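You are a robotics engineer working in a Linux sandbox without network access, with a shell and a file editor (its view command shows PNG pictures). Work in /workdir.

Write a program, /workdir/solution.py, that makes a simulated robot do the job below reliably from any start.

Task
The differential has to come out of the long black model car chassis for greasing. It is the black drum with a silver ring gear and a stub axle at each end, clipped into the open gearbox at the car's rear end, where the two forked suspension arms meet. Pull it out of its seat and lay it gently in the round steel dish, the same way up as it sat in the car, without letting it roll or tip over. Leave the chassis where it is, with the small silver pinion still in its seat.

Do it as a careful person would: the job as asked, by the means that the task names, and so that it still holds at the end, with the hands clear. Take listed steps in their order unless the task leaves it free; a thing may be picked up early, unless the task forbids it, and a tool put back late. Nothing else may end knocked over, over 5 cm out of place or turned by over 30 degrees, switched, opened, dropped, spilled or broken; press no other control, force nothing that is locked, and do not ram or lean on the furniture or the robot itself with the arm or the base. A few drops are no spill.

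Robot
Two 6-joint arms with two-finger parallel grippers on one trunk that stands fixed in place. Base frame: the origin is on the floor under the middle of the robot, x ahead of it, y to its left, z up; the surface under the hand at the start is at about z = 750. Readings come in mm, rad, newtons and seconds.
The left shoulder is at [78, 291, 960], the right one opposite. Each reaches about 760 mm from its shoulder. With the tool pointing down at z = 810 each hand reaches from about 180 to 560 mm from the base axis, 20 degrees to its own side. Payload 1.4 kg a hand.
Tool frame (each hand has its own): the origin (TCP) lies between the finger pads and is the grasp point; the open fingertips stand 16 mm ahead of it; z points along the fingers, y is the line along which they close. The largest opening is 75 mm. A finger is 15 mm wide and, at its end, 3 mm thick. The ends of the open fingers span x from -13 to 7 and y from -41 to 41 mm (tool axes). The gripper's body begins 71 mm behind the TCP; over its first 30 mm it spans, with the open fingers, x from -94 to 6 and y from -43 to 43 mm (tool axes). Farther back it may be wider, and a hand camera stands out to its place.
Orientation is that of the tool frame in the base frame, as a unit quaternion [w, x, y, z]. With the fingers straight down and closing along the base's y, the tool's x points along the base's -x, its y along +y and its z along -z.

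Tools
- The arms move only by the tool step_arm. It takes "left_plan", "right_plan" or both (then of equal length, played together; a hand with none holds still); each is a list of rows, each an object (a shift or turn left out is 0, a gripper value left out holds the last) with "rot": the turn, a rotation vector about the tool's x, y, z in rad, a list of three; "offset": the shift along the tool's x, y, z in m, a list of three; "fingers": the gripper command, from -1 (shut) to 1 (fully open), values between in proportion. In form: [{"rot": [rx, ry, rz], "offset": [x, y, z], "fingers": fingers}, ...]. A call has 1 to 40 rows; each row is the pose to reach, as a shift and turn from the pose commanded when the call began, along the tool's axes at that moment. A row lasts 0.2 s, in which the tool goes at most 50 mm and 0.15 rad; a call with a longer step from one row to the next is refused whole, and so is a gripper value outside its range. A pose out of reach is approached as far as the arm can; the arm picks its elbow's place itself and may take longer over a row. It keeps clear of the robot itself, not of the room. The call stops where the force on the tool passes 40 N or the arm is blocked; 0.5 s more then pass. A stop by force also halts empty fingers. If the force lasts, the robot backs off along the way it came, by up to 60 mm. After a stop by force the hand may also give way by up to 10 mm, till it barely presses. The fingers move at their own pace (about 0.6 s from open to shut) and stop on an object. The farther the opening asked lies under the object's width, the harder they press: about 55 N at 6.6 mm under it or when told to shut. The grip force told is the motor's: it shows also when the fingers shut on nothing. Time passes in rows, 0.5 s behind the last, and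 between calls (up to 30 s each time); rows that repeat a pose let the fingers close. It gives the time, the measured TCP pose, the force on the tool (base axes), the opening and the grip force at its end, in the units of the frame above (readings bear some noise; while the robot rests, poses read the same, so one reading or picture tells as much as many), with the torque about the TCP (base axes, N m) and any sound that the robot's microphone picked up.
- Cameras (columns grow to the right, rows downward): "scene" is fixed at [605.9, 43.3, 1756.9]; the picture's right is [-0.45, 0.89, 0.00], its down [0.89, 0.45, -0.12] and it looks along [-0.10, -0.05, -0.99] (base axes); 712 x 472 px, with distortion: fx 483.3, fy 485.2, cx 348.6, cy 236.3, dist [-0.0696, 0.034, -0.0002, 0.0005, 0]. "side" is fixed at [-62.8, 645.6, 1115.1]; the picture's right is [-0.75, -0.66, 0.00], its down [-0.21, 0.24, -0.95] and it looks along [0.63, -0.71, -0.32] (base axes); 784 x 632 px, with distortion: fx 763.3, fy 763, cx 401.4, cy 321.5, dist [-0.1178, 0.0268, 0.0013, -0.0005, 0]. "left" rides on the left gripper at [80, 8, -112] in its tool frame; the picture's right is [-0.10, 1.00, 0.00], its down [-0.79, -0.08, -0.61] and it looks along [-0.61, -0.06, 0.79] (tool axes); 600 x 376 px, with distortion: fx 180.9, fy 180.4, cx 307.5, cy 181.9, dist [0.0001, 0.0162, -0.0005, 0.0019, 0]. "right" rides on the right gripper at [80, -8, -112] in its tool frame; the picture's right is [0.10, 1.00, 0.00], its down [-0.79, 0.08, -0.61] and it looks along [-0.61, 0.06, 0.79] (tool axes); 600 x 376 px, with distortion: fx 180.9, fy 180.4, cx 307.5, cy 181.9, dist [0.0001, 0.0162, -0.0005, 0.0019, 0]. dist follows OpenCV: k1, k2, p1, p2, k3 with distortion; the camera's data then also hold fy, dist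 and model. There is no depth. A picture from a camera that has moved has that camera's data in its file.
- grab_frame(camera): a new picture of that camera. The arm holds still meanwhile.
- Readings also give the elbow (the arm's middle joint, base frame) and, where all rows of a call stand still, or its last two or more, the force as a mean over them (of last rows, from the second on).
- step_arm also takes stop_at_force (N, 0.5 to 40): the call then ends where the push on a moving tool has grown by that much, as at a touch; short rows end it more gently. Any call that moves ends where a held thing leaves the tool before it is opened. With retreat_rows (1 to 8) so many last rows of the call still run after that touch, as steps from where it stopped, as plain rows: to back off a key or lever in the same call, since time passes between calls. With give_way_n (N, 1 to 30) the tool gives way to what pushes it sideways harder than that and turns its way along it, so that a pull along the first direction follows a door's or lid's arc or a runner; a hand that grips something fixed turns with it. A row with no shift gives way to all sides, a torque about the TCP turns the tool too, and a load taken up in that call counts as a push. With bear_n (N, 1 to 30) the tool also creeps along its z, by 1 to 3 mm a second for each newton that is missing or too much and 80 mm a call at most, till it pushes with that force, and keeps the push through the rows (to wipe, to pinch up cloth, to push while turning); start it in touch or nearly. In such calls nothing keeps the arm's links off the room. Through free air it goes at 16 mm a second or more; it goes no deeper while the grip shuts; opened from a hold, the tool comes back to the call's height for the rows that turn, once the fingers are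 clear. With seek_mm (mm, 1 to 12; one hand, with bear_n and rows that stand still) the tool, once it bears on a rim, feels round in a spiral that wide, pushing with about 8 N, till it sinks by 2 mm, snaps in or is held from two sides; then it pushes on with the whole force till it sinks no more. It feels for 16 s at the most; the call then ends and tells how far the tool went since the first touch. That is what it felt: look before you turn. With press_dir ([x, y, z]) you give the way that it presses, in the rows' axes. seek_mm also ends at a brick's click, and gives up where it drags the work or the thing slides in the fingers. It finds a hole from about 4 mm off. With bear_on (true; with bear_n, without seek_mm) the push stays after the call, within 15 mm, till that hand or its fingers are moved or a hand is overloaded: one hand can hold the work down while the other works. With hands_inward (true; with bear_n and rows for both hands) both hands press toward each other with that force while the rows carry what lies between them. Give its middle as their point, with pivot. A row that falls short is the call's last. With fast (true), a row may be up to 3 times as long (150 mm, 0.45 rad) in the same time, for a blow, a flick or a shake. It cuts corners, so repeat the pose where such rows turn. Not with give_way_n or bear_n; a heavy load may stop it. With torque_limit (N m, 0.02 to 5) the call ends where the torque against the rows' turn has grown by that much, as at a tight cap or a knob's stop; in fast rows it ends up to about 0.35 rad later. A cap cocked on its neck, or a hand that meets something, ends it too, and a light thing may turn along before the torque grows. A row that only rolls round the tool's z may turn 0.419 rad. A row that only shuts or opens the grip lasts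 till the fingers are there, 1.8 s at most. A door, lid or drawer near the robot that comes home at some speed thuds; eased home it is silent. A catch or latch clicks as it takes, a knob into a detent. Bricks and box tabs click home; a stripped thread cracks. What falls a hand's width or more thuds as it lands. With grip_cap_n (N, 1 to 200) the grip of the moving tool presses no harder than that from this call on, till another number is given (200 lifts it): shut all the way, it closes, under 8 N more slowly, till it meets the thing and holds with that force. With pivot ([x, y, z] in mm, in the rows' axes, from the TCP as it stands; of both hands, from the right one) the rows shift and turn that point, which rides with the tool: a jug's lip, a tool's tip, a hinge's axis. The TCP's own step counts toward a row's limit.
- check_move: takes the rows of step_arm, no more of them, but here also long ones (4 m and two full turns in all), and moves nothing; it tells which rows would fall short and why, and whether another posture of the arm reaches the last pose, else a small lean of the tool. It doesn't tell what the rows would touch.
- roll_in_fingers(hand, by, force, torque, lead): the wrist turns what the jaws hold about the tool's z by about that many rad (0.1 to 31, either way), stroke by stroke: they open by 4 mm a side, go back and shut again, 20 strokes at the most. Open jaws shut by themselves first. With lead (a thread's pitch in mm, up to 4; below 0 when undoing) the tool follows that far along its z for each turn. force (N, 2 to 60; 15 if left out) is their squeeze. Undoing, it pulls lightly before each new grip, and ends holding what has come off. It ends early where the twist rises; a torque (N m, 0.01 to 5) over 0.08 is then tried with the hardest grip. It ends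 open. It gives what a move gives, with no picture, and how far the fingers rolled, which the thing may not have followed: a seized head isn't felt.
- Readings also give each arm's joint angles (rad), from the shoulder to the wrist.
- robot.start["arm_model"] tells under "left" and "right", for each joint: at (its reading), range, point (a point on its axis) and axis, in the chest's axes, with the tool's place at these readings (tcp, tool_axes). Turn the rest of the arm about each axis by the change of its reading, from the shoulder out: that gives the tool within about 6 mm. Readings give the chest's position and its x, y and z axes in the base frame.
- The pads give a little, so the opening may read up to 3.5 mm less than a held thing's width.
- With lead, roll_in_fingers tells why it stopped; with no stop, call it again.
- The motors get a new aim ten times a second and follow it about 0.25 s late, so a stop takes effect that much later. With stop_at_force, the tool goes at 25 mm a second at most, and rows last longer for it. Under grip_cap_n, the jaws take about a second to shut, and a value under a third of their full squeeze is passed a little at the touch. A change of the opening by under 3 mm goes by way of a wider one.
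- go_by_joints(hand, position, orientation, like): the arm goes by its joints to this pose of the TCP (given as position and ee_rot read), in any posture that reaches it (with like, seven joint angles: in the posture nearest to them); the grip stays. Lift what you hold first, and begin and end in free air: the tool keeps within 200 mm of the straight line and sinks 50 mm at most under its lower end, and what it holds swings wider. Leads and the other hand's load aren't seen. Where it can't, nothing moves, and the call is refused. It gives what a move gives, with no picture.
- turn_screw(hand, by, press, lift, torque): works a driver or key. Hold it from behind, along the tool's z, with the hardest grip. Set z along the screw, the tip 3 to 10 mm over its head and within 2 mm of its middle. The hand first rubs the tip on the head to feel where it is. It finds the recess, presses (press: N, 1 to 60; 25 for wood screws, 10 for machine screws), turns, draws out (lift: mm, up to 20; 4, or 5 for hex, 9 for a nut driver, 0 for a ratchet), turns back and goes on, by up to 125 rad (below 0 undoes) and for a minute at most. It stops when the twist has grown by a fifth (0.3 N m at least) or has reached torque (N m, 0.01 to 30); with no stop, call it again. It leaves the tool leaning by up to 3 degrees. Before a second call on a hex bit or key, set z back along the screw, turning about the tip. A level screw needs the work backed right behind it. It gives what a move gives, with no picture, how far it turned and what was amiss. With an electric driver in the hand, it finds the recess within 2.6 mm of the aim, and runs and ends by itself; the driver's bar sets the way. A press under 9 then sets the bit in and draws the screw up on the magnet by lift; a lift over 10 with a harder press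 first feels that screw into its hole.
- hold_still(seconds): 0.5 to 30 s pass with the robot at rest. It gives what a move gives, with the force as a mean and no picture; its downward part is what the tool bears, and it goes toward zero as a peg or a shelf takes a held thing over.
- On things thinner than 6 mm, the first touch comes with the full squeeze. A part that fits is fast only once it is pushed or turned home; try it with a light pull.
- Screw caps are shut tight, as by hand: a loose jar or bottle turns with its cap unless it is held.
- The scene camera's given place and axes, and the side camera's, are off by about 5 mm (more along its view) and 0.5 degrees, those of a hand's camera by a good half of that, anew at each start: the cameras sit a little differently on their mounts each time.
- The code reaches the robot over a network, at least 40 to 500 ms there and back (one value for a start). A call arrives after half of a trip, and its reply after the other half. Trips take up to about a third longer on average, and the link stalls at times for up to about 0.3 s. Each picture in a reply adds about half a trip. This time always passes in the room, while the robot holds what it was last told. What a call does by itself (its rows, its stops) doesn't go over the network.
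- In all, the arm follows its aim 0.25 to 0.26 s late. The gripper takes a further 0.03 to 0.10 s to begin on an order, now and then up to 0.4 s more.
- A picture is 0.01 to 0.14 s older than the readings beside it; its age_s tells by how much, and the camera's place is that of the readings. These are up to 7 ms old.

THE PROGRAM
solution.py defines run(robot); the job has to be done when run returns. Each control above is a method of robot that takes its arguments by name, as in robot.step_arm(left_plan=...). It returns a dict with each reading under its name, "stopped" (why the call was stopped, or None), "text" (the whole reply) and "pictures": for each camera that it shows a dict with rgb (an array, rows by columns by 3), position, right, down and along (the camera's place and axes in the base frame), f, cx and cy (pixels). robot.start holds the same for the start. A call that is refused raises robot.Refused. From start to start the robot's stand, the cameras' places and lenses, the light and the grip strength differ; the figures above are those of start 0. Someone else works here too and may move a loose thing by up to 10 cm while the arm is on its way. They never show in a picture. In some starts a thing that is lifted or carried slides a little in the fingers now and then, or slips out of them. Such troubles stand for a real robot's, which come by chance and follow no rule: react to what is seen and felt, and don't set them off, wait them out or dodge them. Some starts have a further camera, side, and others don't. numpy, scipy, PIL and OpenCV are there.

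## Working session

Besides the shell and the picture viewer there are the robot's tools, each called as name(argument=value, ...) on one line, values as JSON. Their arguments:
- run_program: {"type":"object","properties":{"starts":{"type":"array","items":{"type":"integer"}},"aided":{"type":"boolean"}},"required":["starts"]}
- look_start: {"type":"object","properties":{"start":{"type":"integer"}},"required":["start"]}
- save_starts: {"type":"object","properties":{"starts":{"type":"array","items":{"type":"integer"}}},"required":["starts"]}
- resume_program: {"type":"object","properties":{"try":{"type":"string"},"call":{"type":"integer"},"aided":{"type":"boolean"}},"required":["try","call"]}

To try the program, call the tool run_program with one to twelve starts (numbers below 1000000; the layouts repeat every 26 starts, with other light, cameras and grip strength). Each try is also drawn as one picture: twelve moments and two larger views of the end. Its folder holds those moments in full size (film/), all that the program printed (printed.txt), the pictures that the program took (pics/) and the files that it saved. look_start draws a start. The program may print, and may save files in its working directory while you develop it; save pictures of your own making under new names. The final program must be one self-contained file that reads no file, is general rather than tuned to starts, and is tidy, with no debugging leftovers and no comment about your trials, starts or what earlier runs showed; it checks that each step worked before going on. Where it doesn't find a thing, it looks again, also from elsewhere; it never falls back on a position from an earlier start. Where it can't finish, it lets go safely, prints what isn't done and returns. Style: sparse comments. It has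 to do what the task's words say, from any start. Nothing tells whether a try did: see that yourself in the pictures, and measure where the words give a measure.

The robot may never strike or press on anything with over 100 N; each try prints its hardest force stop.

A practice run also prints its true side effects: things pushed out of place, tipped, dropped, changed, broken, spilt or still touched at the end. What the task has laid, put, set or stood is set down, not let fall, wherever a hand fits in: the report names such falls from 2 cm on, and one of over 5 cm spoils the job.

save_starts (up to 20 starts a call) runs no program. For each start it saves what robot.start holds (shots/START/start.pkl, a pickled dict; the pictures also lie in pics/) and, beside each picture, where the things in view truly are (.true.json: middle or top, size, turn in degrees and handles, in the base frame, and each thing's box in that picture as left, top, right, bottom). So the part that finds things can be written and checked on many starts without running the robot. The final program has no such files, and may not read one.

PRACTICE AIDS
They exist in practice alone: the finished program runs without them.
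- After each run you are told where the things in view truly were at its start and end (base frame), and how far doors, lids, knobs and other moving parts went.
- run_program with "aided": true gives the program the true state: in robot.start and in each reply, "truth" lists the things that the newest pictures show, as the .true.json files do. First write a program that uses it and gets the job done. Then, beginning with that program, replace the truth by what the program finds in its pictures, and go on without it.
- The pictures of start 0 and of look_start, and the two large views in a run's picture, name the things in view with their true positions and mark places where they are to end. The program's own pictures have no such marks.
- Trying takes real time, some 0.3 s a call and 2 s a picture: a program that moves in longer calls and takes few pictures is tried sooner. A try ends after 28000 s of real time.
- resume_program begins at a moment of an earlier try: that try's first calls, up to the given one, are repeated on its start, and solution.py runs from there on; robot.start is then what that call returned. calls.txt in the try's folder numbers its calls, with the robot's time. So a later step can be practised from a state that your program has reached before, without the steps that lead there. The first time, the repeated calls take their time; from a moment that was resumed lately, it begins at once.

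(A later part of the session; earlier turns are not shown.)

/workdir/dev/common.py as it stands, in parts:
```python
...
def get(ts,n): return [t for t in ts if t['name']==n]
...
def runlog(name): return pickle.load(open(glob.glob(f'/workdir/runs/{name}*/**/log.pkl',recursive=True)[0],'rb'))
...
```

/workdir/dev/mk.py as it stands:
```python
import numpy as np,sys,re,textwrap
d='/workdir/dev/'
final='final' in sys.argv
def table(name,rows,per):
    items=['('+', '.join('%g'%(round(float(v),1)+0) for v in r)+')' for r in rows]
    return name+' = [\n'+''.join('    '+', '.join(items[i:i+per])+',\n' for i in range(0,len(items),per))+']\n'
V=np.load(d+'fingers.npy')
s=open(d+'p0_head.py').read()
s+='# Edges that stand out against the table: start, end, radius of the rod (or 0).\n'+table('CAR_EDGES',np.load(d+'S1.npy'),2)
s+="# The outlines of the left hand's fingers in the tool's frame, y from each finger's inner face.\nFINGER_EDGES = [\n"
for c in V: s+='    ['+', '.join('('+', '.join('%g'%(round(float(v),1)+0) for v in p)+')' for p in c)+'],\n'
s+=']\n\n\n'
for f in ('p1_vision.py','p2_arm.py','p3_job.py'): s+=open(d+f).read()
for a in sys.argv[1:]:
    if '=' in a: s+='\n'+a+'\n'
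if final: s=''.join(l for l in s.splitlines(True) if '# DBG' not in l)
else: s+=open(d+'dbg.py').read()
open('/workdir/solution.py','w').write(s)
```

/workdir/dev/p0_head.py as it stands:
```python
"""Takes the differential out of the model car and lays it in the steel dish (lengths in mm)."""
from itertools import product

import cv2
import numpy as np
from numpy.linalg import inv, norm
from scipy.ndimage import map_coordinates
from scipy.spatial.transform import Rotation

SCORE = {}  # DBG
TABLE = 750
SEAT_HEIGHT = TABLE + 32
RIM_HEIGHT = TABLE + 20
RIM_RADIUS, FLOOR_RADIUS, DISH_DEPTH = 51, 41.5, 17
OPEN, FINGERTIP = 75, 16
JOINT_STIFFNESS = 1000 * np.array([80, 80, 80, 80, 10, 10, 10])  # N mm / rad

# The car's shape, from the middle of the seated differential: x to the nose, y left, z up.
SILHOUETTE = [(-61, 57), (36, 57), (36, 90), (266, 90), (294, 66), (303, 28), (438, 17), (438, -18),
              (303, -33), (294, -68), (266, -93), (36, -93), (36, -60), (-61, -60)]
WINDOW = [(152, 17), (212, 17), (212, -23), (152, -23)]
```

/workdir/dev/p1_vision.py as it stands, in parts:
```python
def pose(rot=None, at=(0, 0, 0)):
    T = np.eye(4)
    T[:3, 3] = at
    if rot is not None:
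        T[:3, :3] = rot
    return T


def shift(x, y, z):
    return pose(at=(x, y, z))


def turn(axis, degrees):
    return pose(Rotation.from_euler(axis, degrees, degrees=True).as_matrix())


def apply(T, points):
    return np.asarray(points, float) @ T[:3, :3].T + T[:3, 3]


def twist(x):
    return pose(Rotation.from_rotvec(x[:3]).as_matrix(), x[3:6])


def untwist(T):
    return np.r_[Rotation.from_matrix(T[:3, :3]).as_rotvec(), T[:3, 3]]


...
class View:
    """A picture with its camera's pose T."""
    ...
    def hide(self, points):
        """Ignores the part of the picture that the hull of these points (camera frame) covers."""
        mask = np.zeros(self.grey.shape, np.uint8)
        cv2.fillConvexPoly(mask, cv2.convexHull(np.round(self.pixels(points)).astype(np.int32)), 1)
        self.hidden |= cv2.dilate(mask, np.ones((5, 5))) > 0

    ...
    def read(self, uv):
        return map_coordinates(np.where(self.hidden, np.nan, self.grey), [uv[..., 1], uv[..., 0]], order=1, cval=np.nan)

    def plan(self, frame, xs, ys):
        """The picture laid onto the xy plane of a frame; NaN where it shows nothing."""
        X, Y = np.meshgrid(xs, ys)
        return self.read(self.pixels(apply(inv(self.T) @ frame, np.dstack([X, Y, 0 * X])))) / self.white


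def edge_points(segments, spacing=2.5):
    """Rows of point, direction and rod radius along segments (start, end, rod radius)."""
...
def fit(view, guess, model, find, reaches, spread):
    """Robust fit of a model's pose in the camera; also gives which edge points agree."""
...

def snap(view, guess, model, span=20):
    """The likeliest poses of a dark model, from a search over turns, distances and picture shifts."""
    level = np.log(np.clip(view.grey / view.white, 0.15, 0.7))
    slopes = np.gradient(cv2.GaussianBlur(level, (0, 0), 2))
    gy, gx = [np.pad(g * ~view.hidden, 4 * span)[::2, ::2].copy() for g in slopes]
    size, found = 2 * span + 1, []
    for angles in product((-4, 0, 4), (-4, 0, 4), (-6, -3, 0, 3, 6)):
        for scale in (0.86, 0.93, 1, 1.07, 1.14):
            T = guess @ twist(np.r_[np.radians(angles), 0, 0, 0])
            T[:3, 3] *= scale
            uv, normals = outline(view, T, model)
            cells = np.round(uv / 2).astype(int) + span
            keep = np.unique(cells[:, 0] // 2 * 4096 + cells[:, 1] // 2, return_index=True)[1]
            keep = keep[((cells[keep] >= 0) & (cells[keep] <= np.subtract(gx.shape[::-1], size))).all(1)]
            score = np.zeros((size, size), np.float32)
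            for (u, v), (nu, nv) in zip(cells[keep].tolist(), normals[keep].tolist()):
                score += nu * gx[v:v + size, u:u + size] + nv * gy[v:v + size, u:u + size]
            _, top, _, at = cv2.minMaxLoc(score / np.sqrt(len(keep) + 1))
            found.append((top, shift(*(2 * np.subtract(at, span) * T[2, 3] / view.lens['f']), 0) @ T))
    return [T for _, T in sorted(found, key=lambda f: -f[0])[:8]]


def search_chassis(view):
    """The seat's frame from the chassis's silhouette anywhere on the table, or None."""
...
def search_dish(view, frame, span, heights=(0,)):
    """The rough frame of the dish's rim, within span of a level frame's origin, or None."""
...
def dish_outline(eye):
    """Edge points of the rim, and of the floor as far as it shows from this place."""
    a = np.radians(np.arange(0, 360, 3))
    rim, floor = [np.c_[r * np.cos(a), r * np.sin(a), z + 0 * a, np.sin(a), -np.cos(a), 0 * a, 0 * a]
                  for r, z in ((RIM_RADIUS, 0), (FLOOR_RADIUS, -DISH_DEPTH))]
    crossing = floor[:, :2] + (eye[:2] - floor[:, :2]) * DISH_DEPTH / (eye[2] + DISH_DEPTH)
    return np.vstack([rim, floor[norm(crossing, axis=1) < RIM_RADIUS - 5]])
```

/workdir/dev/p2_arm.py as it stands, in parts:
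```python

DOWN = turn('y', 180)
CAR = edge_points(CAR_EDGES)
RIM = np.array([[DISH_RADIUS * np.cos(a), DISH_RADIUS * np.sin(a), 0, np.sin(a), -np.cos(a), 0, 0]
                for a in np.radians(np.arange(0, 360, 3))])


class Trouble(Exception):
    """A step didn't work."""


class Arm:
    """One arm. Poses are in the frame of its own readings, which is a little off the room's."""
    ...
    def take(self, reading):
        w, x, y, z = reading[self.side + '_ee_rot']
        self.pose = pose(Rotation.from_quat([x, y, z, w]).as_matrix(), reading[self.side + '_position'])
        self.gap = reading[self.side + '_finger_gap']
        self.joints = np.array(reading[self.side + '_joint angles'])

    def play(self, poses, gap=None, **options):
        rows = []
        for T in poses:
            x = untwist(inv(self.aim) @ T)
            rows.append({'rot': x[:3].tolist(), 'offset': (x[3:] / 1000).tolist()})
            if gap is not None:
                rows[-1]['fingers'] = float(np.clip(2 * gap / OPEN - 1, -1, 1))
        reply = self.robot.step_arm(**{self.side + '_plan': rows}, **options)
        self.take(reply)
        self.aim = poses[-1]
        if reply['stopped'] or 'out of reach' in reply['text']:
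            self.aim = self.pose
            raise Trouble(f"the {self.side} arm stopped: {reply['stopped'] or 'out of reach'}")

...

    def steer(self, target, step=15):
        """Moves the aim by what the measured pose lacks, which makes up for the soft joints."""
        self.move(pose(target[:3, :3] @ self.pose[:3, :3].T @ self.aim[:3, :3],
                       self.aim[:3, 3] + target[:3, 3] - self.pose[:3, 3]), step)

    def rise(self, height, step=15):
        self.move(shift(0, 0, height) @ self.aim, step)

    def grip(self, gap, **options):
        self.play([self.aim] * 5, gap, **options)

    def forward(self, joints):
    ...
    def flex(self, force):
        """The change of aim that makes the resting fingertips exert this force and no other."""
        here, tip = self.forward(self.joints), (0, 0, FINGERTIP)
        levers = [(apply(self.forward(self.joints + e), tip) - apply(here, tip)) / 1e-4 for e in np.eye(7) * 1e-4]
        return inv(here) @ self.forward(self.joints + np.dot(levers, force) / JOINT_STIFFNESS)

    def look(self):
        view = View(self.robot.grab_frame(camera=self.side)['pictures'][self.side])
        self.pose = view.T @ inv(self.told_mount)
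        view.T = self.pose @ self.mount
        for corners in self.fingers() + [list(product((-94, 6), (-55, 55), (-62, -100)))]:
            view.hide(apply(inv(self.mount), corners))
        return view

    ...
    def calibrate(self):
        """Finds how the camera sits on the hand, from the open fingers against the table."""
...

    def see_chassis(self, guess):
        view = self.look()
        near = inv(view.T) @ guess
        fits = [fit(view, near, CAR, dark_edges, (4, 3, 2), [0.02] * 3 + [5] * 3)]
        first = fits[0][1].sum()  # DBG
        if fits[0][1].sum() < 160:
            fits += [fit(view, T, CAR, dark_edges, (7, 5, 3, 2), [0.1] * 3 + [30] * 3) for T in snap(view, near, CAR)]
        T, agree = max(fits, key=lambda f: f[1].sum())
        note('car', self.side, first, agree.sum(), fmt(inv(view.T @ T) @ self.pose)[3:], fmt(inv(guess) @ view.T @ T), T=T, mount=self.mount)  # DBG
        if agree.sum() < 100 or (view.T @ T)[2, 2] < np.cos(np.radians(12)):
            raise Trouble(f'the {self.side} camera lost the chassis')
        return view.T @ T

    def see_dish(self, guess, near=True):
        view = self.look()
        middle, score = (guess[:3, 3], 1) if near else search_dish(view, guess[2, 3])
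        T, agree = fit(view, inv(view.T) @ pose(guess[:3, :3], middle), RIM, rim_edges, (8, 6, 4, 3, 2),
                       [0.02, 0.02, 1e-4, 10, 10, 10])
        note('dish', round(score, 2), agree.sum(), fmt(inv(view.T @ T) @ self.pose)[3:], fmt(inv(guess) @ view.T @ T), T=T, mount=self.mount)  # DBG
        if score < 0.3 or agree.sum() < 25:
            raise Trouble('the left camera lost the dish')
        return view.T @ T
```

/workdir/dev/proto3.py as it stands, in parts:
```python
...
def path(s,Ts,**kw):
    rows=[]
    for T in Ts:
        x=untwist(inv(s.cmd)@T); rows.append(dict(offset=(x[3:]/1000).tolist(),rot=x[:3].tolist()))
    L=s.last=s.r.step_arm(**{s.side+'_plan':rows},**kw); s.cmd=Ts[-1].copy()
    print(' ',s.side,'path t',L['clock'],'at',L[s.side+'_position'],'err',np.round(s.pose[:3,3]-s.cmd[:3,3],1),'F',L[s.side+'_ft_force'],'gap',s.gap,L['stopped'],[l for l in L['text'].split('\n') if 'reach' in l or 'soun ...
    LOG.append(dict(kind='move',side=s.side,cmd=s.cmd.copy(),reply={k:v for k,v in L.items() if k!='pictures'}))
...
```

```bash
cd /workdir/dev; python3 - <<'E'
s=open('p0_head.py').read()
if 'DIFFERENTIAL_EDGES' not in s:
    s+='''DIFFERENTIAL_EDGES = [(0, y0, 0, 0, y1, 0, radius) for *ends, radius in ((-30.5, -19, 4.7), (19, 30.5, 4.7), (-9.5, 4, 11.5))
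                      for y0, y1 in (ends, ends[::-1])]
'''
    s+='''DIFFERENTIAL_EDGES += [(9, -10, 8, 4, -10, 3.5, 0), (-4, -10, -3.5, -9, -10, -8, 0),
                       (3.5, -30.6, 3, -3.5, -30.6, -3, 0), (-3.5, 30.6, -3, 3.5, 30.6, 3, 0)]
'''
s=s.replace("OPEN, FINGERTIP = 75, 16","AXLE_LENGTH = 61.2\nOPEN, FINGERTIP = 75, 16")
open('p0_head.py','w').write(s)

s=open('p2_arm.py').read()
i=s.index('DOWN ='); j=s.index('class Trouble')
s=s[:i]+'''DOWN = turn('y', 180)
CAR = edge_points(CAR_EDGES)
DIFFERENTIAL = edge_points(DIFFERENTIAL_EDGES, 1)


'''+s[j:]
i=s.index('    def play('); j=s.index('    def steer(')
s=s[:i]+'''    def plan(self, poses, gap=None):
        rows = []
        for T in poses:
            x = untwist(inv(self.aim) @ T)
            rows.append({'rot': x[:3].tolist(), 'offset': (x[3:] / 1000).tolist()})
            if gap is not None:
                rows[-1]['fingers'] = float(2 * gap / OPEN - 1)
        return {self.side + '_plan': rows}

    def reaches(self, *poses):
        return 'short' not in self.robot.check_move(**self.plan(poses))['text']

    def play(self, poses, gap=None):
        reply = self.robot.step_arm(**self.plan(poses, gap))
        self.take(reply)
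        self.aim = poses[-1]
        if reply['stopped'] or 'out of reach' in reply['text']:
            self.aim = self.pose
            raise Trouble(f"the {self.side} arm stopped: {reply['stopped'] or 'out of reach'}")

    def move(self, target, step=30, gap=None):
        start, x = self.aim, untwist(inv(self.aim) @ target)
        count = int(max(norm(x[3:]) / step, norm(x[:3]) / 0.12)) + 1
        poses = [start @ twist(x * (i + 1) / count) for i in range(count)] + [target]
        for first in range(0, len(poses), 40):
            self.play(poses[first:first + 40], gap)

'''+s[j:]
s=s.replace('''    def grip(self, gap, **options):
        self.play([self.aim] * 5, gap, **options)
''','''    def grip(self, gap):
        self.play([self.aim] * 5, gap)
''')
i=s.index('    def see_chassis(')
s=s[:i]+'''    def see_chassis(self, guess):
        view = self.look()
        near = inv(view.T) @ guess
        T, agree = fit(view, near, CAR, dark_edges, (4, 3, 2), [0.02] * 3 + [5] * 3)
        first = agree.sum()  # DBG
        if agree.sum() < 200:
            wide = best_fit(view, snap(view, near, CAR), CAR, dark_edges, (7, 5, 3, 2), [0.1] * 3 + [30] * 3)
            if wide[1].sum() > 1.1 * agree.sum():
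                T, agree = wide
        note('car', self.side, first, agree.sum(), fmt(inv(view.T @ T) @ self.pose)[3:], fmt(inv(guess) @ view.T @ T), T=T, mount=self.mount)  # DBG
        if agree.sum() < 100 or (view.T @ T)[2, 2] < np.cos(np.radians(12)):
            raise Trouble(f'the {self.side} camera lost the chassis')
        return view.T @ T

    def see_dish(self, view, guess):
        found = search_dish(view, guess, 160, range(-24, 25, 6))
        if found is None:
            note('nodish', SCORE['dish'])  # DBG
            raise Trouble(f'the {self.side} camera lost the dish')
        near = inv(view.T) @ found
        guesses = [inv(view.T) @ guess] + [pose(near[:3, :3], near[:3, 3] * scale + [x, y, 0])
                                           for scale in (0.95, 1, 1.05, 1.1, 1.15)
                                           for x, y in ((0, 0), (-3, 0), (3, 0), (0, -3), (0, 3))]
        T, agree = best_fit(view, guesses, dish_outline(inv(near)[:3, 3]), faint_edges, (5, 4, 3, 3, 2, 2),
                            [0.03, 0.03, 1e-4, 10, 10, 10])
        note('dish', SCORE['dish'], agree.mean(), fmt(inv(view.T @ T) @ self.pose)[3:], fmt(inv(guess) @ view.T @ T), T=T, mount=self.mount)  # DBG
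        return pose(guess[:3, :3], (view.T @ T)[:3, 3])

    def see_differential(self, view, guess, slack):
        """The differential's frame near a guess, or None."""
        near = inv(view.T) @ guess
        guesses = [near @ shift(x, y, 0) for x in (0, -slack, slack) for y in (0, -slack, slack)]
        T, agree = best_fit(view, guesses, DIFFERENTIAL, dark_edges, (6, 4, 3, 2), [0.05, 1e-4, 0.1, 4, 4, 2])
        note('diff', agree.sum(), fmt(inv(near) @ T), T=T, mount=self.mount)  # DBG
        return view.T @ T if agree.sum() > 24 else None
'''
open('p2_arm.py','w').write(s)
s=open('p1_vision.py').read()
if 'def best_fit' not in s:
    s=s.replace('def snap(','''def best_fit(view, guesses, *how):
    return max((fit(view, guess, *how) for guess in guesses), key=lambda f: f[1].sum())


def snap(''')
open('p1_vision.py','w').write(s)
E
cat > p3_job.py <<'E'


# Tool poses in the frame of the differential: the left hand grips the axle's ends, the right one
# presses its shut fingers on the block behind the gearbox.
GRIP = turn('y', -20) @ DOWN @ shift(-1, 0, -9)
HOLD = shift(-36, -1, 3) @ turn('z', 31) @ turn('y', -58) @ turn('z', -88) @ DOWN @ shift(0, 0, -FINGERTIP)
WAIT = shift(-35, -90, 35) @ HOLD
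# In the dish it lies on its ring gear and the far stub axle, so it is put down partly tilted.
LAY = shift(0, 3, 0) @ turn('x', 9)


class Job:
    def __init__(self, robot):
        self.robot = robot
        self.left, self.right = Arm(robot, 'left'), Arm(robot, 'right')

    def park(self):
        self.left.move(shift(290, 330, 880) @ turn('z', 70) @ DOWN, gap=OPEN)
        self.right.move(shift(270, -200, 880) @ turn('z', -60) @ DOWN, gap=OPEN)

    def fixed_view(self):
        return View(self.robot.grab_frame(camera='scene')['pictures']['scene'])

    def home_in(self, arm, see, frame, target, stages):
        """Comes down on a target in stages, each until the hand is seen to be over it."""
        for height, slack in stages:
            for _ in range(8):
                arm.steer(frame @ shift(0, 0, height) @ target(), 15 if height > 20 else 4)
                frame = see(frame)
                off = (inv(frame) @ arm.pose @ inv(target()))[:3, 3]
                if norm(off[:2] * [0.7, 1]) < slack and off[2] - height < 1.5 + height / 3:
                    break
            else:
                raise Trouble(f'the {arm.side} hand does not settle on its place')
        return frame

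    def see_dish(self, guess):
        view = self.left.look()
        if abs(self.left.gap - AXLE_LENGTH) > 3:
            raise Trouble('the differential slipped out')
        self.left.see_differential(view, self.left.pose @ inv(self.held), 3)
        view.hide(apply(inv(self.left.mount) @ inv(self.held), list(product((-8, 8), (-31, 31), (-8, 8)))))
        return self.left.see_dish(view, guess)

    def do(self):
        left, right = self.left, self.right
        self.park()
        left.calibrate()
        right.calibrate()
        view = self.fixed_view()
        rough_seat = seat = search_chassis(view)
        rough_dish = search_dish(view, shift(430, 150, RIM_HEIGHT), 330)
        note('found', SCORE['car'], SCORE['dish'], fmt(seat), rough_dish[:3, 3])  # DBG

        right.move(seat @ shift(-10, -20, 90) @ HOLD, gap=0)
        right_seat = right.see_chassis(seat)
        right.steer(right_seat @ WAIT, 25)

        left.move(seat @ shift(0, 0, 75) @ GRIP, gap=69)
        seat = left.see_chassis(seat)
        seat = self.home_in(left, left.see_chassis, seat, lambda: GRIP, ((45, 6), (24, 2.5), (15, 1.5), (7, 2), (0, 1.8)))
        left.grip(0)
        seat = left.see_chassis(seat)
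        self.held = held = inv(seat) @ left.pose
        note('GRIP', left.gap, fmt(held @ inv(GRIP)))  # DBG

        right_seat = right.see_chassis(right_seat)
        for place in ((-15, -20, 16), (0, 0, 8)):
            right.steer(right_seat @ shift(*place) @ HOLD)
            right_seat = right.see_chassis(right_seat)
        right.steer(right_seat @ shift(0, 0, -5) @ HOLD, 3)
        touch = right.aim
        ramp = [touch @ right.flex([0, 0, -f]) for f in np.linspace(0, 6, 7)]
        right.play(ramp[1:] + ramp[-1:])
        note('PRESS', fmt(inv(right_seat) @ right.pose @ inv(HOLD)))  # DBG

        low = left.pose[2, 3]
        for _ in range(12):
            left.rise(4, 2)
            note('pull', round(left.pose[2, 3] - low, 1))  # DBG
            if left.pose[2, 3] > low + 5:
                break
        left.steer(seat @ shift(0, 0, 20) @ held, 4)
        right.play(ramp[-2::-1])
        right.steer(right_seat @ shift(-10, -10, 10) @ HOLD, 5)
        right.move(right_seat @ WAIT)
        left.steer(seat @ shift(0, 0, 33) @ held, 6)
        seat = left.see_chassis(seat)
        left.steer(seat @ shift(0, 0, 33) @ held, 6)
        right.move(shift(270, -200, 880) @ turn('z', -60) @ DOWN)

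        middle = rough_dish[:3, 3] + seat[:3, 3] - rough_seat[:3, 3]
        for yaw in (0, -30, 30, -60, 60, 90):
            dish = pose(seat[:3, :3], middle) @ turn('z', yaw)
            if left.reaches(dish @ shift(0, 0, 40) @ held, shift(-12, 0, -20) @ dish @ LAY @ held):
                break
        note('yaw', yaw)  # DBG
        left.move(shift(0, 0, 44) @ dish @ held, 15)
        dish = self.see_dish(dish)
        dish = self.home_in(left, self.see_dish, dish, lambda: LAY @ self.held, ((28, 6), (14, 3), (6, 3)))
        stalled = 0
        for _ in range(20):
            before = left.pose[2, 3]
            left.rise(-2, 1)
            height = (inv(dish) @ left.pose @ inv(LAY @ self.held))[2, 3]
            stalled = stalled + 1 if before - left.pose[2, 3] < 0.6 else 0
            note('lower', height, stalled, truth=1)  # DBG
            if stalled >= (2 if height < 2.5 else 6):
                break
        dish = self.see_dish(dish)
        laid = left.pose @ inv(self.held)
        left.grip(OPEN)
        note('opened', fmt(inv(dish) @ left.pose @ inv(self.held)), truth=1)  # DBG
        left.look()  # DBG
        left.move(dish @ shift(0, -3, 14) @ inv(dish) @ left.aim, 3)
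        left.rise(45)
        view = left.look()
        dish = left.see_dish(view, dish)
        left.see_differential(view, laid @ shift(0, -3, 0) @ turn('x', 8), 5)
        self.park()
        self.fixed_view()
        note('end', truth=1)  # DBG


def run(robot):
    try:
        Job(robot).do()
    except (Trouble, robot.Refused) as trouble:
        print('Not done:', trouble)
E
cat > dbg.py <<'E'


import pickle, builtins, sys
LOG = []
_out = open('notes.txt', 'w')
def fmt(T): return np.round(untwist(T) * ([57.3] * 3 + [1] * 3), 1).tolist()
def note(*a, truth=0, **k):
    r = [e for e in LOG if e['kind'] in ('step_arm', 'hold_still')]
    t = [e for e in LOG if 'truth' in e.get('reply', {})]
    extra = [(x['name'][:5], x['centre'], x.get('yaw'), x.get('tilt', x.get('now'))) for x in t[-1]['reply']['truth'] if x['name'] in ('differential', 'steel parts dish')] if truth and t else ''
    print(r[-1]['reply']['clock'] if r else 0, *[round(float(x), 2) if isinstance(x, (float, np.floating)) else x for x in a], extra, file=_out, flush=True)
    LOG.append(dict(kind='note', a=a, **k))
class Spy:
    def __init__(s, r): s.r = r; s.start = r.start; s.Refused = r.Refused; LOG.append(dict(kind='start', reply=r.start))
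    def __getattr__(s, n):
        def f(**k):
            r = getattr(s.r, n)(**k); LOG.append(dict(kind=n, args=k, reply=r))
            if n == 'step_arm':
                odd = [l for l in r['text'].split('\n') if 'heard' in l or 'short' in l or 'reach' in l]
                if odd or r['stopped']: note('!!', odd, r['stopped'])
            return r
        return f
_run = run
def run(robot):
    try: _run(Spy(robot))
    finally: pickle.dump(LOG, open('log.pkl', 'wb'))
E
python3 mk.py; python3 -m pyflakes ../solution.py 2>/dev/null; python3 -c "import sys; sys.path.insert(0,'/workdir'); import solution"; rm -f notes.txt; df -h /workdir | tail -1; du -sh ../runs
```

```text
/dev/vda        252G  2.0G   80G   3% /
423M	../runs
```

run_program(starts=[1,2,3,4], aided=true)

```text
start 1: the program ran to its end; ended at 80 s after 68 calls; force stops 0; side effects: none; picture: runs/014_start1/film.png
truly, at the start (base frame, mm): model car chassis middle [592.0, 20.0, 766.0], turned -90.0 degrees; steel parts dish middle [280.0, 200.0, 760.0], turned -90.0 degrees; steel washer middle [298.0, 222.0, 755.0], turned -90.0 degrees; steel washer middle [277.0, 226.0, 755.0], turned -50.0 degrees; right suspension arm middle [402.0, -29.0, 779.0], turned to -0.0 degrees (shut 0.0, open 22.0); left suspension arm middle [403.0, 67.0, 777.0], turned to -0.0 degrees (shut 0.0, open 22.0); differential middle [406.0, 22.0, 782.0], turned -90.0 degrees; crown gear middle [406.0, 25.0, 782.0], turned to -0.0 degrees (shut 0.0, open 360.0); pinion shaft middle [431.0, 21.0, 782.0], turned to -0.0 degrees (shut 0.0, open 360.0); pinion in its bearings middle [432.0, 21.0, 782.0], turned -90.0 degrees; small screwdriver middle [486.0, 364.0, 758.0], turned 7.0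 degrees; 2 mm black hex key middle [550.0, 125.0, 751.0], turned -102.0 degrees; 3 mm silver hex key middle [462.0, 409.0, 751.0], turned -10.0 degrees; white cap middle [560.0, 311.0, 758.0], turned 39.0 degrees; thread lock tube middle [579.0, 288.0, 756.0], turned 39.0 degrees; drive shaft middle [478.0, -340.0, 753.0], turned -94.0 degrees
truly, at the end (base frame, mm): model car chassis middle [592.0, 20.0, 766.0], turned -90.0 degrees; steel parts dish middle [281.0, 200.0, 760.0], turned -90.0 degrees; steel washer middle [278.0, 226.0, 755.0], turned -50.0 degrees; steel washer middle [299.0, 222.0, 755.0], turned -90.0 degrees; crown gear middle [287.0, 198.0, 769.0], turned to 5.0 degrees (shut 0.0, open 360.0); differential middle [285.0, 197.0, 768.0], turned -149.0 degrees; small screwdriver middle [486.0, 364.0, 758.0], turned 7.0 degrees; 3 mm silver hex key middle [462.0, 409.0, 751.0], turned -10.0 degrees; right suspension arm middle [401.0, -29.0, 779.0], turned to -0.0 degrees (shut 0.0, open 22.0); drive shaft middle [478.0, -340.0, 753.0], turned -94.0 degrees; pinion shaft middle [431.0, 20.0, 782.0], turned to 1.6 degrees (shut 0.0, open 360.0); pinion in its bearings middle [432.0, 20.0, 782.0], turned -90.0 degrees; hub carrier middle [418.0, -414.0, 766.0], turned -70.0 degrees; drive shaft middle [500.0, -340.0, 753.0], turned -84.0 degrees; white cap middle [560.0, 311.0, 758.0], turned 39.0 degrees; left suspension arm middle [402.0, 66.0, 777.0], turned to -0.0 degrees (shut 0.0, open 22.0)
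truly, parts that move: right suspension arm turns from 0 (shut) to 22 (open) degrees: -0 at the start, -0 to -0 on the way, -0 at the end; left suspension arm turns from 0 (shut) to 22 (open) degrees: -0 at the start, -0 to -0 on the way, -0 at the end; crown gear turns from 0 (shut) to 360 (open) degrees: -0 at the start, -1 to 5 on the way, 5 at the end; pinion shaft turns from 0 (shut) to 360 (open) degrees: -0 at the start, -0.3 to 1.6 on the way, 1.6 at the end; parts scale tare button slides from 0 (shut) to 2 (open) mm: -0 at the start, -0 to -0 on the way, -0 at the end

start 2: the program ran to its end; ended at 32 s after 27 calls; force stops 0; side effects: crown gear is still touched; picture: runs/014_start2/film.png
truly, at the start (base frame, mm): model car chassis middle [642.0, 20.0, 766.0], turned -90.0 degrees; steel parts dish middle [330.0, 200.0, 760.0], turned -90.0 degrees; steel washer middle [327.0, 226.0, 755.0], turned -50.0 degrees; steel washer middle [348.0, 222.0, 755.0], turned -90.0 degrees; right suspension arm middle [452.0, -29.0, 779.0], turned to -0.0 degrees (shut 0.0, open 22.0); left suspension arm middle [453.0, 67.0, 777.0], turned to -0.0 degrees (shut 0.0, open 22.0); differential middle [456.0, 22.0, 782.0], turned -90.0 degrees; crown gear middle [456.0, 25.0, 782.0], turned to -0.0 degrees (shut 0.0, open 360.0); pinion shaft middle [481.0, 21.0, 782.0], turned to -0.0 degrees (shut 0.0, open 360.0); pinion in its bearings middle [482.0, 21.0, 782.0], turned -90.0 degrees; small screwdriver middle [536.0, 364.0, 758.0], turned 7.0 degrees; 2 mm black hex key middle [600.0, 125.0, 751.0], turned -102.0 degrees; 3 mm silver hex key middle [512.0, 409.0, 751.0], turned -10.0 degrees; white cap middle [610.0, 311.0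, 758.0], turned 39.0 degrees; drive shaft middle [528.0, -340.0, 753.0], turned -94.0 degrees; wheel nut middle [465.0, -415.0, 780.0], turned -70.0 degrees
truly, at the end (base frame, mm): model car chassis middle [642.0, 19.0, 766.0], turned -90.0 degrees; steel parts dish middle [330.0, 200.0, 760.0], turned -90.0 degrees; differential middle [456.0, 21.0, 782.0], turned -90.0 degrees; crown gear middle [456.0, 24.0, 782.0], turned to 0.1 degrees (shut 0.0, open 360.0); pinion shaft middle [481.0, 20.0, 782.0], turned to 0.2 degrees (shut 0.0, open 360.0); pinion in its bearings middle [482.0, 20.0, 782.0], turned -90.0 degrees; left suspension arm middle [453.0, 66.0, 777.0], turned to -0.0 degrees (shut 0.0, open 22.0); right suspension arm middle [452.0, -29.0, 779.0], turned to -0.0 degrees (shut 0.0, open 22.0); 2 mm black hex key middle [600.0, 125.0, 751.0], turned -102.0 degrees; steel washer middle [348.0, 222.0, 755.0], turned -90.0 degrees; steel washer middle [327.0, 226.0, 755.0], turned -50.0 degrees; drive cup middle [704.0, 182.0, 756.0], turned 47.0 degrees; drive shaft middle [528.0, -340.0, 753.0], turned -94.0 degrees; thread lock tube middle [629.0, 288.0, 756.0], turned 39.0 degrees; drive shaft middle [550.0, -340.0, 753.0], turned -84.0 degrees; white cap middle [610.0, 311.0, 758.0], turned 39.0 degrees
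truly, parts that move: right suspension arm turns from 0 (shut) to 22 (open) degrees: -0 at the start, -0 to -0 on the way, -0 at the end; left suspension arm turns from 0 (shut) to 22 (open) degrees: -0 at the start, -0 to -0 on the way, -0 at the end; crown gear turns from 0 (shut) to 360 (open) degrees: -0 at the start, -0 to 0.1 on the way, 0.1 at the end; pinion shaft turns from 0 (shut) to 360 (open) degrees: -0 at the start, -0 to 0.2 on the way, 0.2 at the end; parts scale tare button slides from 0 (shut) to 2 (open) mm: -0 at the start, -0 to -0 on the way, -0 at the end
Not done: the right camera lost the chassis

start 3: the program ran to its end; ended at 93 s after 69 calls; force stops 0; side effects: none; picture: runs/014_start3/film.png
truly, at the start (base frame, mm): model car chassis middle [642.0, 70.0, 766.0], turned -90.0 degrees; steel parts dish middle [330.0, 250.0, 760.0], turned -90.0 degrees; left suspension arm middle [453.0, 117.0, 777.0], turned to -0.0 degrees (shut 0.0, open 22.0); steel washer middle [348.0, 272.0, 755.0], turned -90.0 degrees; steel washer middle [327.0, 276.0, 755.0], turned -50.0 degrees; crown gear middle [456.0, 75.0, 782.0], turned to -0.0 degrees (shut 0.0, open 360.0); differential middle [456.0, 72.0, 782.0], turned -90.0 degrees; pinion shaft middle [481.0, 71.0, 782.0], turned to -0.0 degrees (shut 0.0, open 360.0); pinion in its bearings middle [482.0, 71.0, 782.0], turned -90.0 degrees; right suspension arm middle [452.0, 22.0, 779.0], turned to -0.0 degrees (shut 0.0, open 22.0); 2 mm black hex key middle [600.0, 175.0, 751.0], turned -102.0 degrees; small screwdriver middle [535.0, 414.0, 758.0], turned 7.0 degrees; white cap middle [610.0, 361.0, 758.0], turned 39.0 degrees; 3 mm silver hex key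 middle [512.0, 459.0, 751.0], turned -10.0 degrees; thread lock tube middle [629.0, 338.0, 756.0], turned 39.0 degrees; drive shaft middle [528.0, -290.0, 753.0], turned -94.0 degrees
truly, at the end (base frame, mm): model car chassis middle [642.0, 70.0, 766.0], turned -90.0 degrees; steel parts dish middle [330.0, 250.0, 760.0], turned -90.0 degrees; crown gear middle [330.0, 254.0, 769.0], turned to 1.0 degrees (shut 0.0, open 360.0); steel washer middle [327.0, 276.0, 755.0], turned -50.0 degrees; differential middle [330.0, 251.0, 768.0], turned -90.0 degrees; steel washer middle [348.0, 272.0, 755.0], turned -90.0 degrees; small screwdriver middle [535.0, 414.0, 758.0], turned 7.0 degrees; 3 mm silver hex key middle [512.0, 459.0, 751.0], turned -10.0 degrees; left suspension arm middle [452.0, 117.0, 777.0], turned to -0.0 degrees (shut 0.0, open 22.0); hub carrier middle [468.0, -364.0, 766.0], turned -70.0 degrees; drive shaft middle [528.0, -290.0, 753.0], turned -94.0 degrees; right suspension arm middle [451.0, 22.0, 779.0], turned to -0.0 degrees (shut 0.0, open 22.0); hub carrier middle [467.0, -411.0, 766.0], turned -120.0 degrees; drive shaft middle [550.0, -290.0, 753.0], turned -84.0 degrees; pinion shaft middle [481.0, 71.0, 782.0], turned to -0.0 degrees (shut 0.0, open 360.0); pinion in its bearings middle [482.0, 71.0, 782.0], turned -90.0 degrees
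truly, parts that move: left suspension arm turns from 0 (shut) to 22 (open) degrees: -0 at the start, -0 to -0 on the way, -0 at the end; crown gear turns from 0 (shut) to 360 (open) degrees: -0 at the start, -0 to 5.3 on the way, 1 at the end; pinion shaft turns from 0 (shut) to 360 (open) degrees: -0 at the start, -0.1 to -0 on the way, -0 at the end; right suspension arm turns from 0 (shut) to 22 (open) degrees: -0 at the start, -0 to -0 on the way, -0 at the end

start 4: the program ran to its end; ended at 67 s after 47 calls; force stops 0; side effects: differential tipped; picture: runs/014_start4/film.png
truly, at the start (base frame, mm): model car chassis middle [592.0, 20.0, 766.0], turned -90.0 degrees; steel parts dish middle [280.0, 200.0, 760.0], turned -90.0 degrees; right suspension arm middle [402.0, -28.0, 779.0], turned to -0.0 degrees (shut 0.0, open 22.0); differential middle [406.0, 22.0, 782.0], turned -90.0 degrees; crown gear middle [406.0, 25.0, 782.0], turned to -0.0 degrees (shut 0.0, open 360.0); pinion shaft middle [431.0, 21.0, 782.0], turned to -0.0 degrees (shut 0.0, open 360.0); pinion in its bearings middle [432.0, 21.0, 782.0], turned -90.0 degrees; left suspension arm middle [403.0, 67.0, 777.0], turned to -0.0 degrees (shut 0.0, open 22.0); steel washer middle [298.0, 222.0, 755.0], turned -90.0 degrees; steel washer middle [277.0, 226.0, 755.0], turned -50.0 degrees; drive shaft middle [478.0, -340.0, 753.0], turned -94.0 degrees; drive shaft middle [500.0, -340.0, 753.0], turned -84.0 degrees; small screwdriver middle [485.0, 364.0, 758.0], turned 7.0 degrees; wheel nut middle [415.0, -415.0, 780.0], turned -70.0 degrees; hub carrier middle [418.0, -414.0, 766.0], turned -70.0 degrees; 3 mm silver hex key middle [462.0, 409.0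, 751.0], turned -10.0 degrees
truly, at the end (base frame, mm): model car chassis middle [591.0, 20.0, 766.0], turned -90.0 degrees; steel parts dish middle [280.0, 200.0, 760.0], turned -90.0 degrees; crown gear middle [368.0, 63.0, 793.0], turned to 6.2 degrees (shut 0.0, open 360.0); differential middle [367.0, 61.0, 791.0], turned -107.0 degrees; left suspension arm middle [402.0, 67.0, 777.0], turned to -0.0 degrees (shut 0.0, open 22.0); steel washer middle [298.0, 222.0, 755.0], turned -90.0 degrees; pinion shaft middle [431.0, 20.0, 782.0], turned to 8.9 degrees (shut 0.0, open 360.0); pinion in its bearings middle [432.0, 20.0, 782.0], turned -90.0 degrees; right suspension arm middle [401.0, -29.0, 779.0], turned to -0.0 degrees (shut 0.0, open 22.0); 2 mm black hex key middle [550.0, 125.0, 751.0], turned -102.0 degrees; wheel nut middle [415.0, -415.0, 780.0], turned -70.0 degrees; small screwdriver middle [485.0, 364.0, 758.0], turned 7.0 degrees; drive shaft middle [478.0, -340.0, 753.0], turned -94.0 degrees; hub carrier middle [418.0, -414.0, 766.0], turned -70.0 degrees; drive shaft middle [500.0, -340.0, 753.0], turned -84.0 degrees; white cap middle [560.0, 311.0, 758.0], turned 39.0 degrees
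truly, parts that move: right suspension arm turns from 0 (shut) to 22 (open) degrees: -0 at the start, -0 to -0 on the way, -0 at the end; crown gear turns from 0 (shut) to 360 (open) degrees: -0 at the start, -0.2 to 6.2 on the way, 6.2 at the end; pinion shaft turns from 0 (shut) to 360 (open) degrees: -0 at the start, -0 to 8.9 on the way, 8.9 at the end; left suspension arm turns from 0 (shut) to 22 (open) degrees: -0 at the start, -0 to -0 on the way, -0 at the end
Not done: the left arm stopped: stopped in row 10 (left hand): the held thing left the tool; the commanded pose is now the measured one
```

```bash
cd /workdir/dev; cat > hand.py <<'E'
from vis import *
import sys
for run in sys.argv[1:]:
  print(run); on=False
  for e in runlog(run):
    if e['kind']=='note' and e['a'][0]=='GRIP': on=True; print(e['a'])
    if e['kind']=='step_arm' and on:
        r=e['reply']; ts=r.get('truth',[]); d=get(ts,'differential'); c=get(ts,'crown gear')
        print(r['clock'],'LR'['right_plan' in e['args']],len(list(e['args'].values())[0]),np.round(r['left_position']).astype(int),r['left_finger_gap'],r['left_grip_force'],d and (d[0]['centre'],d[0]['yaw'],d[0]['tilt']),c and (c[0]['now'],c[0]['handles'][0]),[l for l in r['text'].split('\n') if 'heard' in l],r['stopped'] or '')
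E
python3 hand.py 014_start4; cut -c1-140 ../runs/014_start2/notes.txt | tail -4;  cut -c1-140 ../runs/014_start4/notes.txt | tail -12
```

```text
014_start4
('GRIP', 61.5, [0.1, -0.1, -0.2, 0.1, 1.2, -0.6])
33.5 R 6 [399   6 801] 61.5 49.7 ([406.0, 21.0, 782.0], -90.0, 0) (0.3, [406.0, 21.0, 794.0]) [] 
35.7 R 3 [399   6 801] 61.5 50.5 ([406.0, 21.0, 782.0], -90.0, 0) (0.3, [406.0, 21.0, 794.0]) [] 
38.3 R 5 [399   6 801] 61.5 50.2 ([406.0, 21.0, 782.0], -90.0, 0) (0.3, [406.0, 21.0, 794.0]) [] 
40.5 R 7 [399   6 801] 61.5 50.2 ([406.0, 21.0, 782.0], -90.0, 0) (0.3, [406.0, 21.0, 794.0]) [] 
42.2 L 4 [399   7 802] 61.5 49.9 ([406.0, 21.0, 782.0], -90.0, 0) (0.3, [406.0, 21.0, 794.0]) [] 
43.8 L 4 [400   7 802] 61.5 50.0 ([406.0, 21.0, 782.0], -90.0, 0) (0.3, [406.0, 21.0, 794.0]) [] 
45.4 L 4 [398   7 802] 61.5 49.9 ([406.0, 21.0, 782.0], -90.0, 0) (-0.2, [406.0, 21.0, 794.0]) ['heard: pop'] 
47.0 L 4 [398   8 804] 61.5 49.5 ([405.0, 22.0, 784.0], -90.0, 2) (1.9, [405.0, 22.0, 796.0]) [] 
48.6 L 4 [397   8 806] 61.5 49.9 ([404.0, 22.0, 786.0], -90.0, 7) (6.2, [404.0, 22.0, 798.0]) [] 
50.4 L 5 [397   8 823] 61.5 50.2 ([403.0, 21.0, 802.0], -90.0, 7) (6.2, [403.0, 21.0, 814.0]) [] 
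52.5 R 6 [397   8 823] 61.5 49.9 ([403.0, 21.0, 803.0], -90.0, 7) (6.2, [403.0, 21.0, 815.0]) [] 
54.5 R 6 [397   8 823] 61.5 50.1 ([403.0, 21.0, 803.0], -90.0, 7) (6.2, [403.0, 21.0, 815.0]) [] 
56.1 R 4 [397   8 823] 61.5 50.5 ([403.0, 21.0, 803.0], -90.0, 7) (6.2, [403.0, 21.0, 815.0]) [] 
57.6 L 3 [395  11 830] 61.5 50.0 ([400.0, 24.0, 810.0], -90.0, 7) (6.2, [401.0, 23.0, 822.0]) [] 
59.5 L 3 [400   8 837] 61.5 49.8 ([406.0, 21.0, 817.0], -90.0, 6) (6.2, [406.0, 21.0, 829.0]) [] 
62.3 R 10 [400   8 838] 61.5 50.1 ([406.0, 21.0, 817.0], -90.0, 6) (6.2, [406.0, 21.0, 829.0]) [] 
66.4 L 16 [331 109 838] 0.0 38.7 ([367.0, 61.0, 791.0], -107.0, 47) (6.2, [366.0, 53.0, 799.0]) [] stopped in row 10 (left hand): the held thing left the tool; the commanded pose is now the measured one
27.7 car left 188 188 [-2.2, -0.0, 7.8] [0.0, -0.0, 0.0, -1.1, 0.6, 0.3] 
30.4 car left 194 194 [-2.3, 1.2, 7.7] [0.0, 0.1, 0.1, -0.2, -1.2, -0.0] 
30.4 GRIP 61.4 [0.2, 0.0, -0.1, -0.1, 1.2, -1.1] 
30.4 car right 90 90 [-75.7, -91.3, 46.0] [-1.3, -0.1, 0.2, -2.5, -4.0, 2.0] 
33.5 car right 132 132 [-63.0, -28.5, 30.4] [0.3, -0.1, -0.1, 1.4, 0.2, -2.1] 
35.7 car right 138 138 [-49.7, -7.6, 17.7] [0.2, -0.1, 0.1, 1.8, -1.2, -0.0] 
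40.5 PRESS [-0.6, 0.7, -0.2, -3.5, -1.4, -9.7] 
42.2 pull 0.5 
43.8 pull 0.7 
45.4 !! ['heard: pop'] None 
45.4 pull 1.1 
47.0 pull 2.8 
48.6 pull 5.1 
57.6 car left 218 218 [-7.3, 3.0, 36.2] [-0.1, -0.1, 0.0, 1.9, 0.7, 1.4] 
62.3 yaw -60 
66.4 !! [] stopped in row 10 (left hand): the held thing left the tool; the commanded pose is now the measured one 
```

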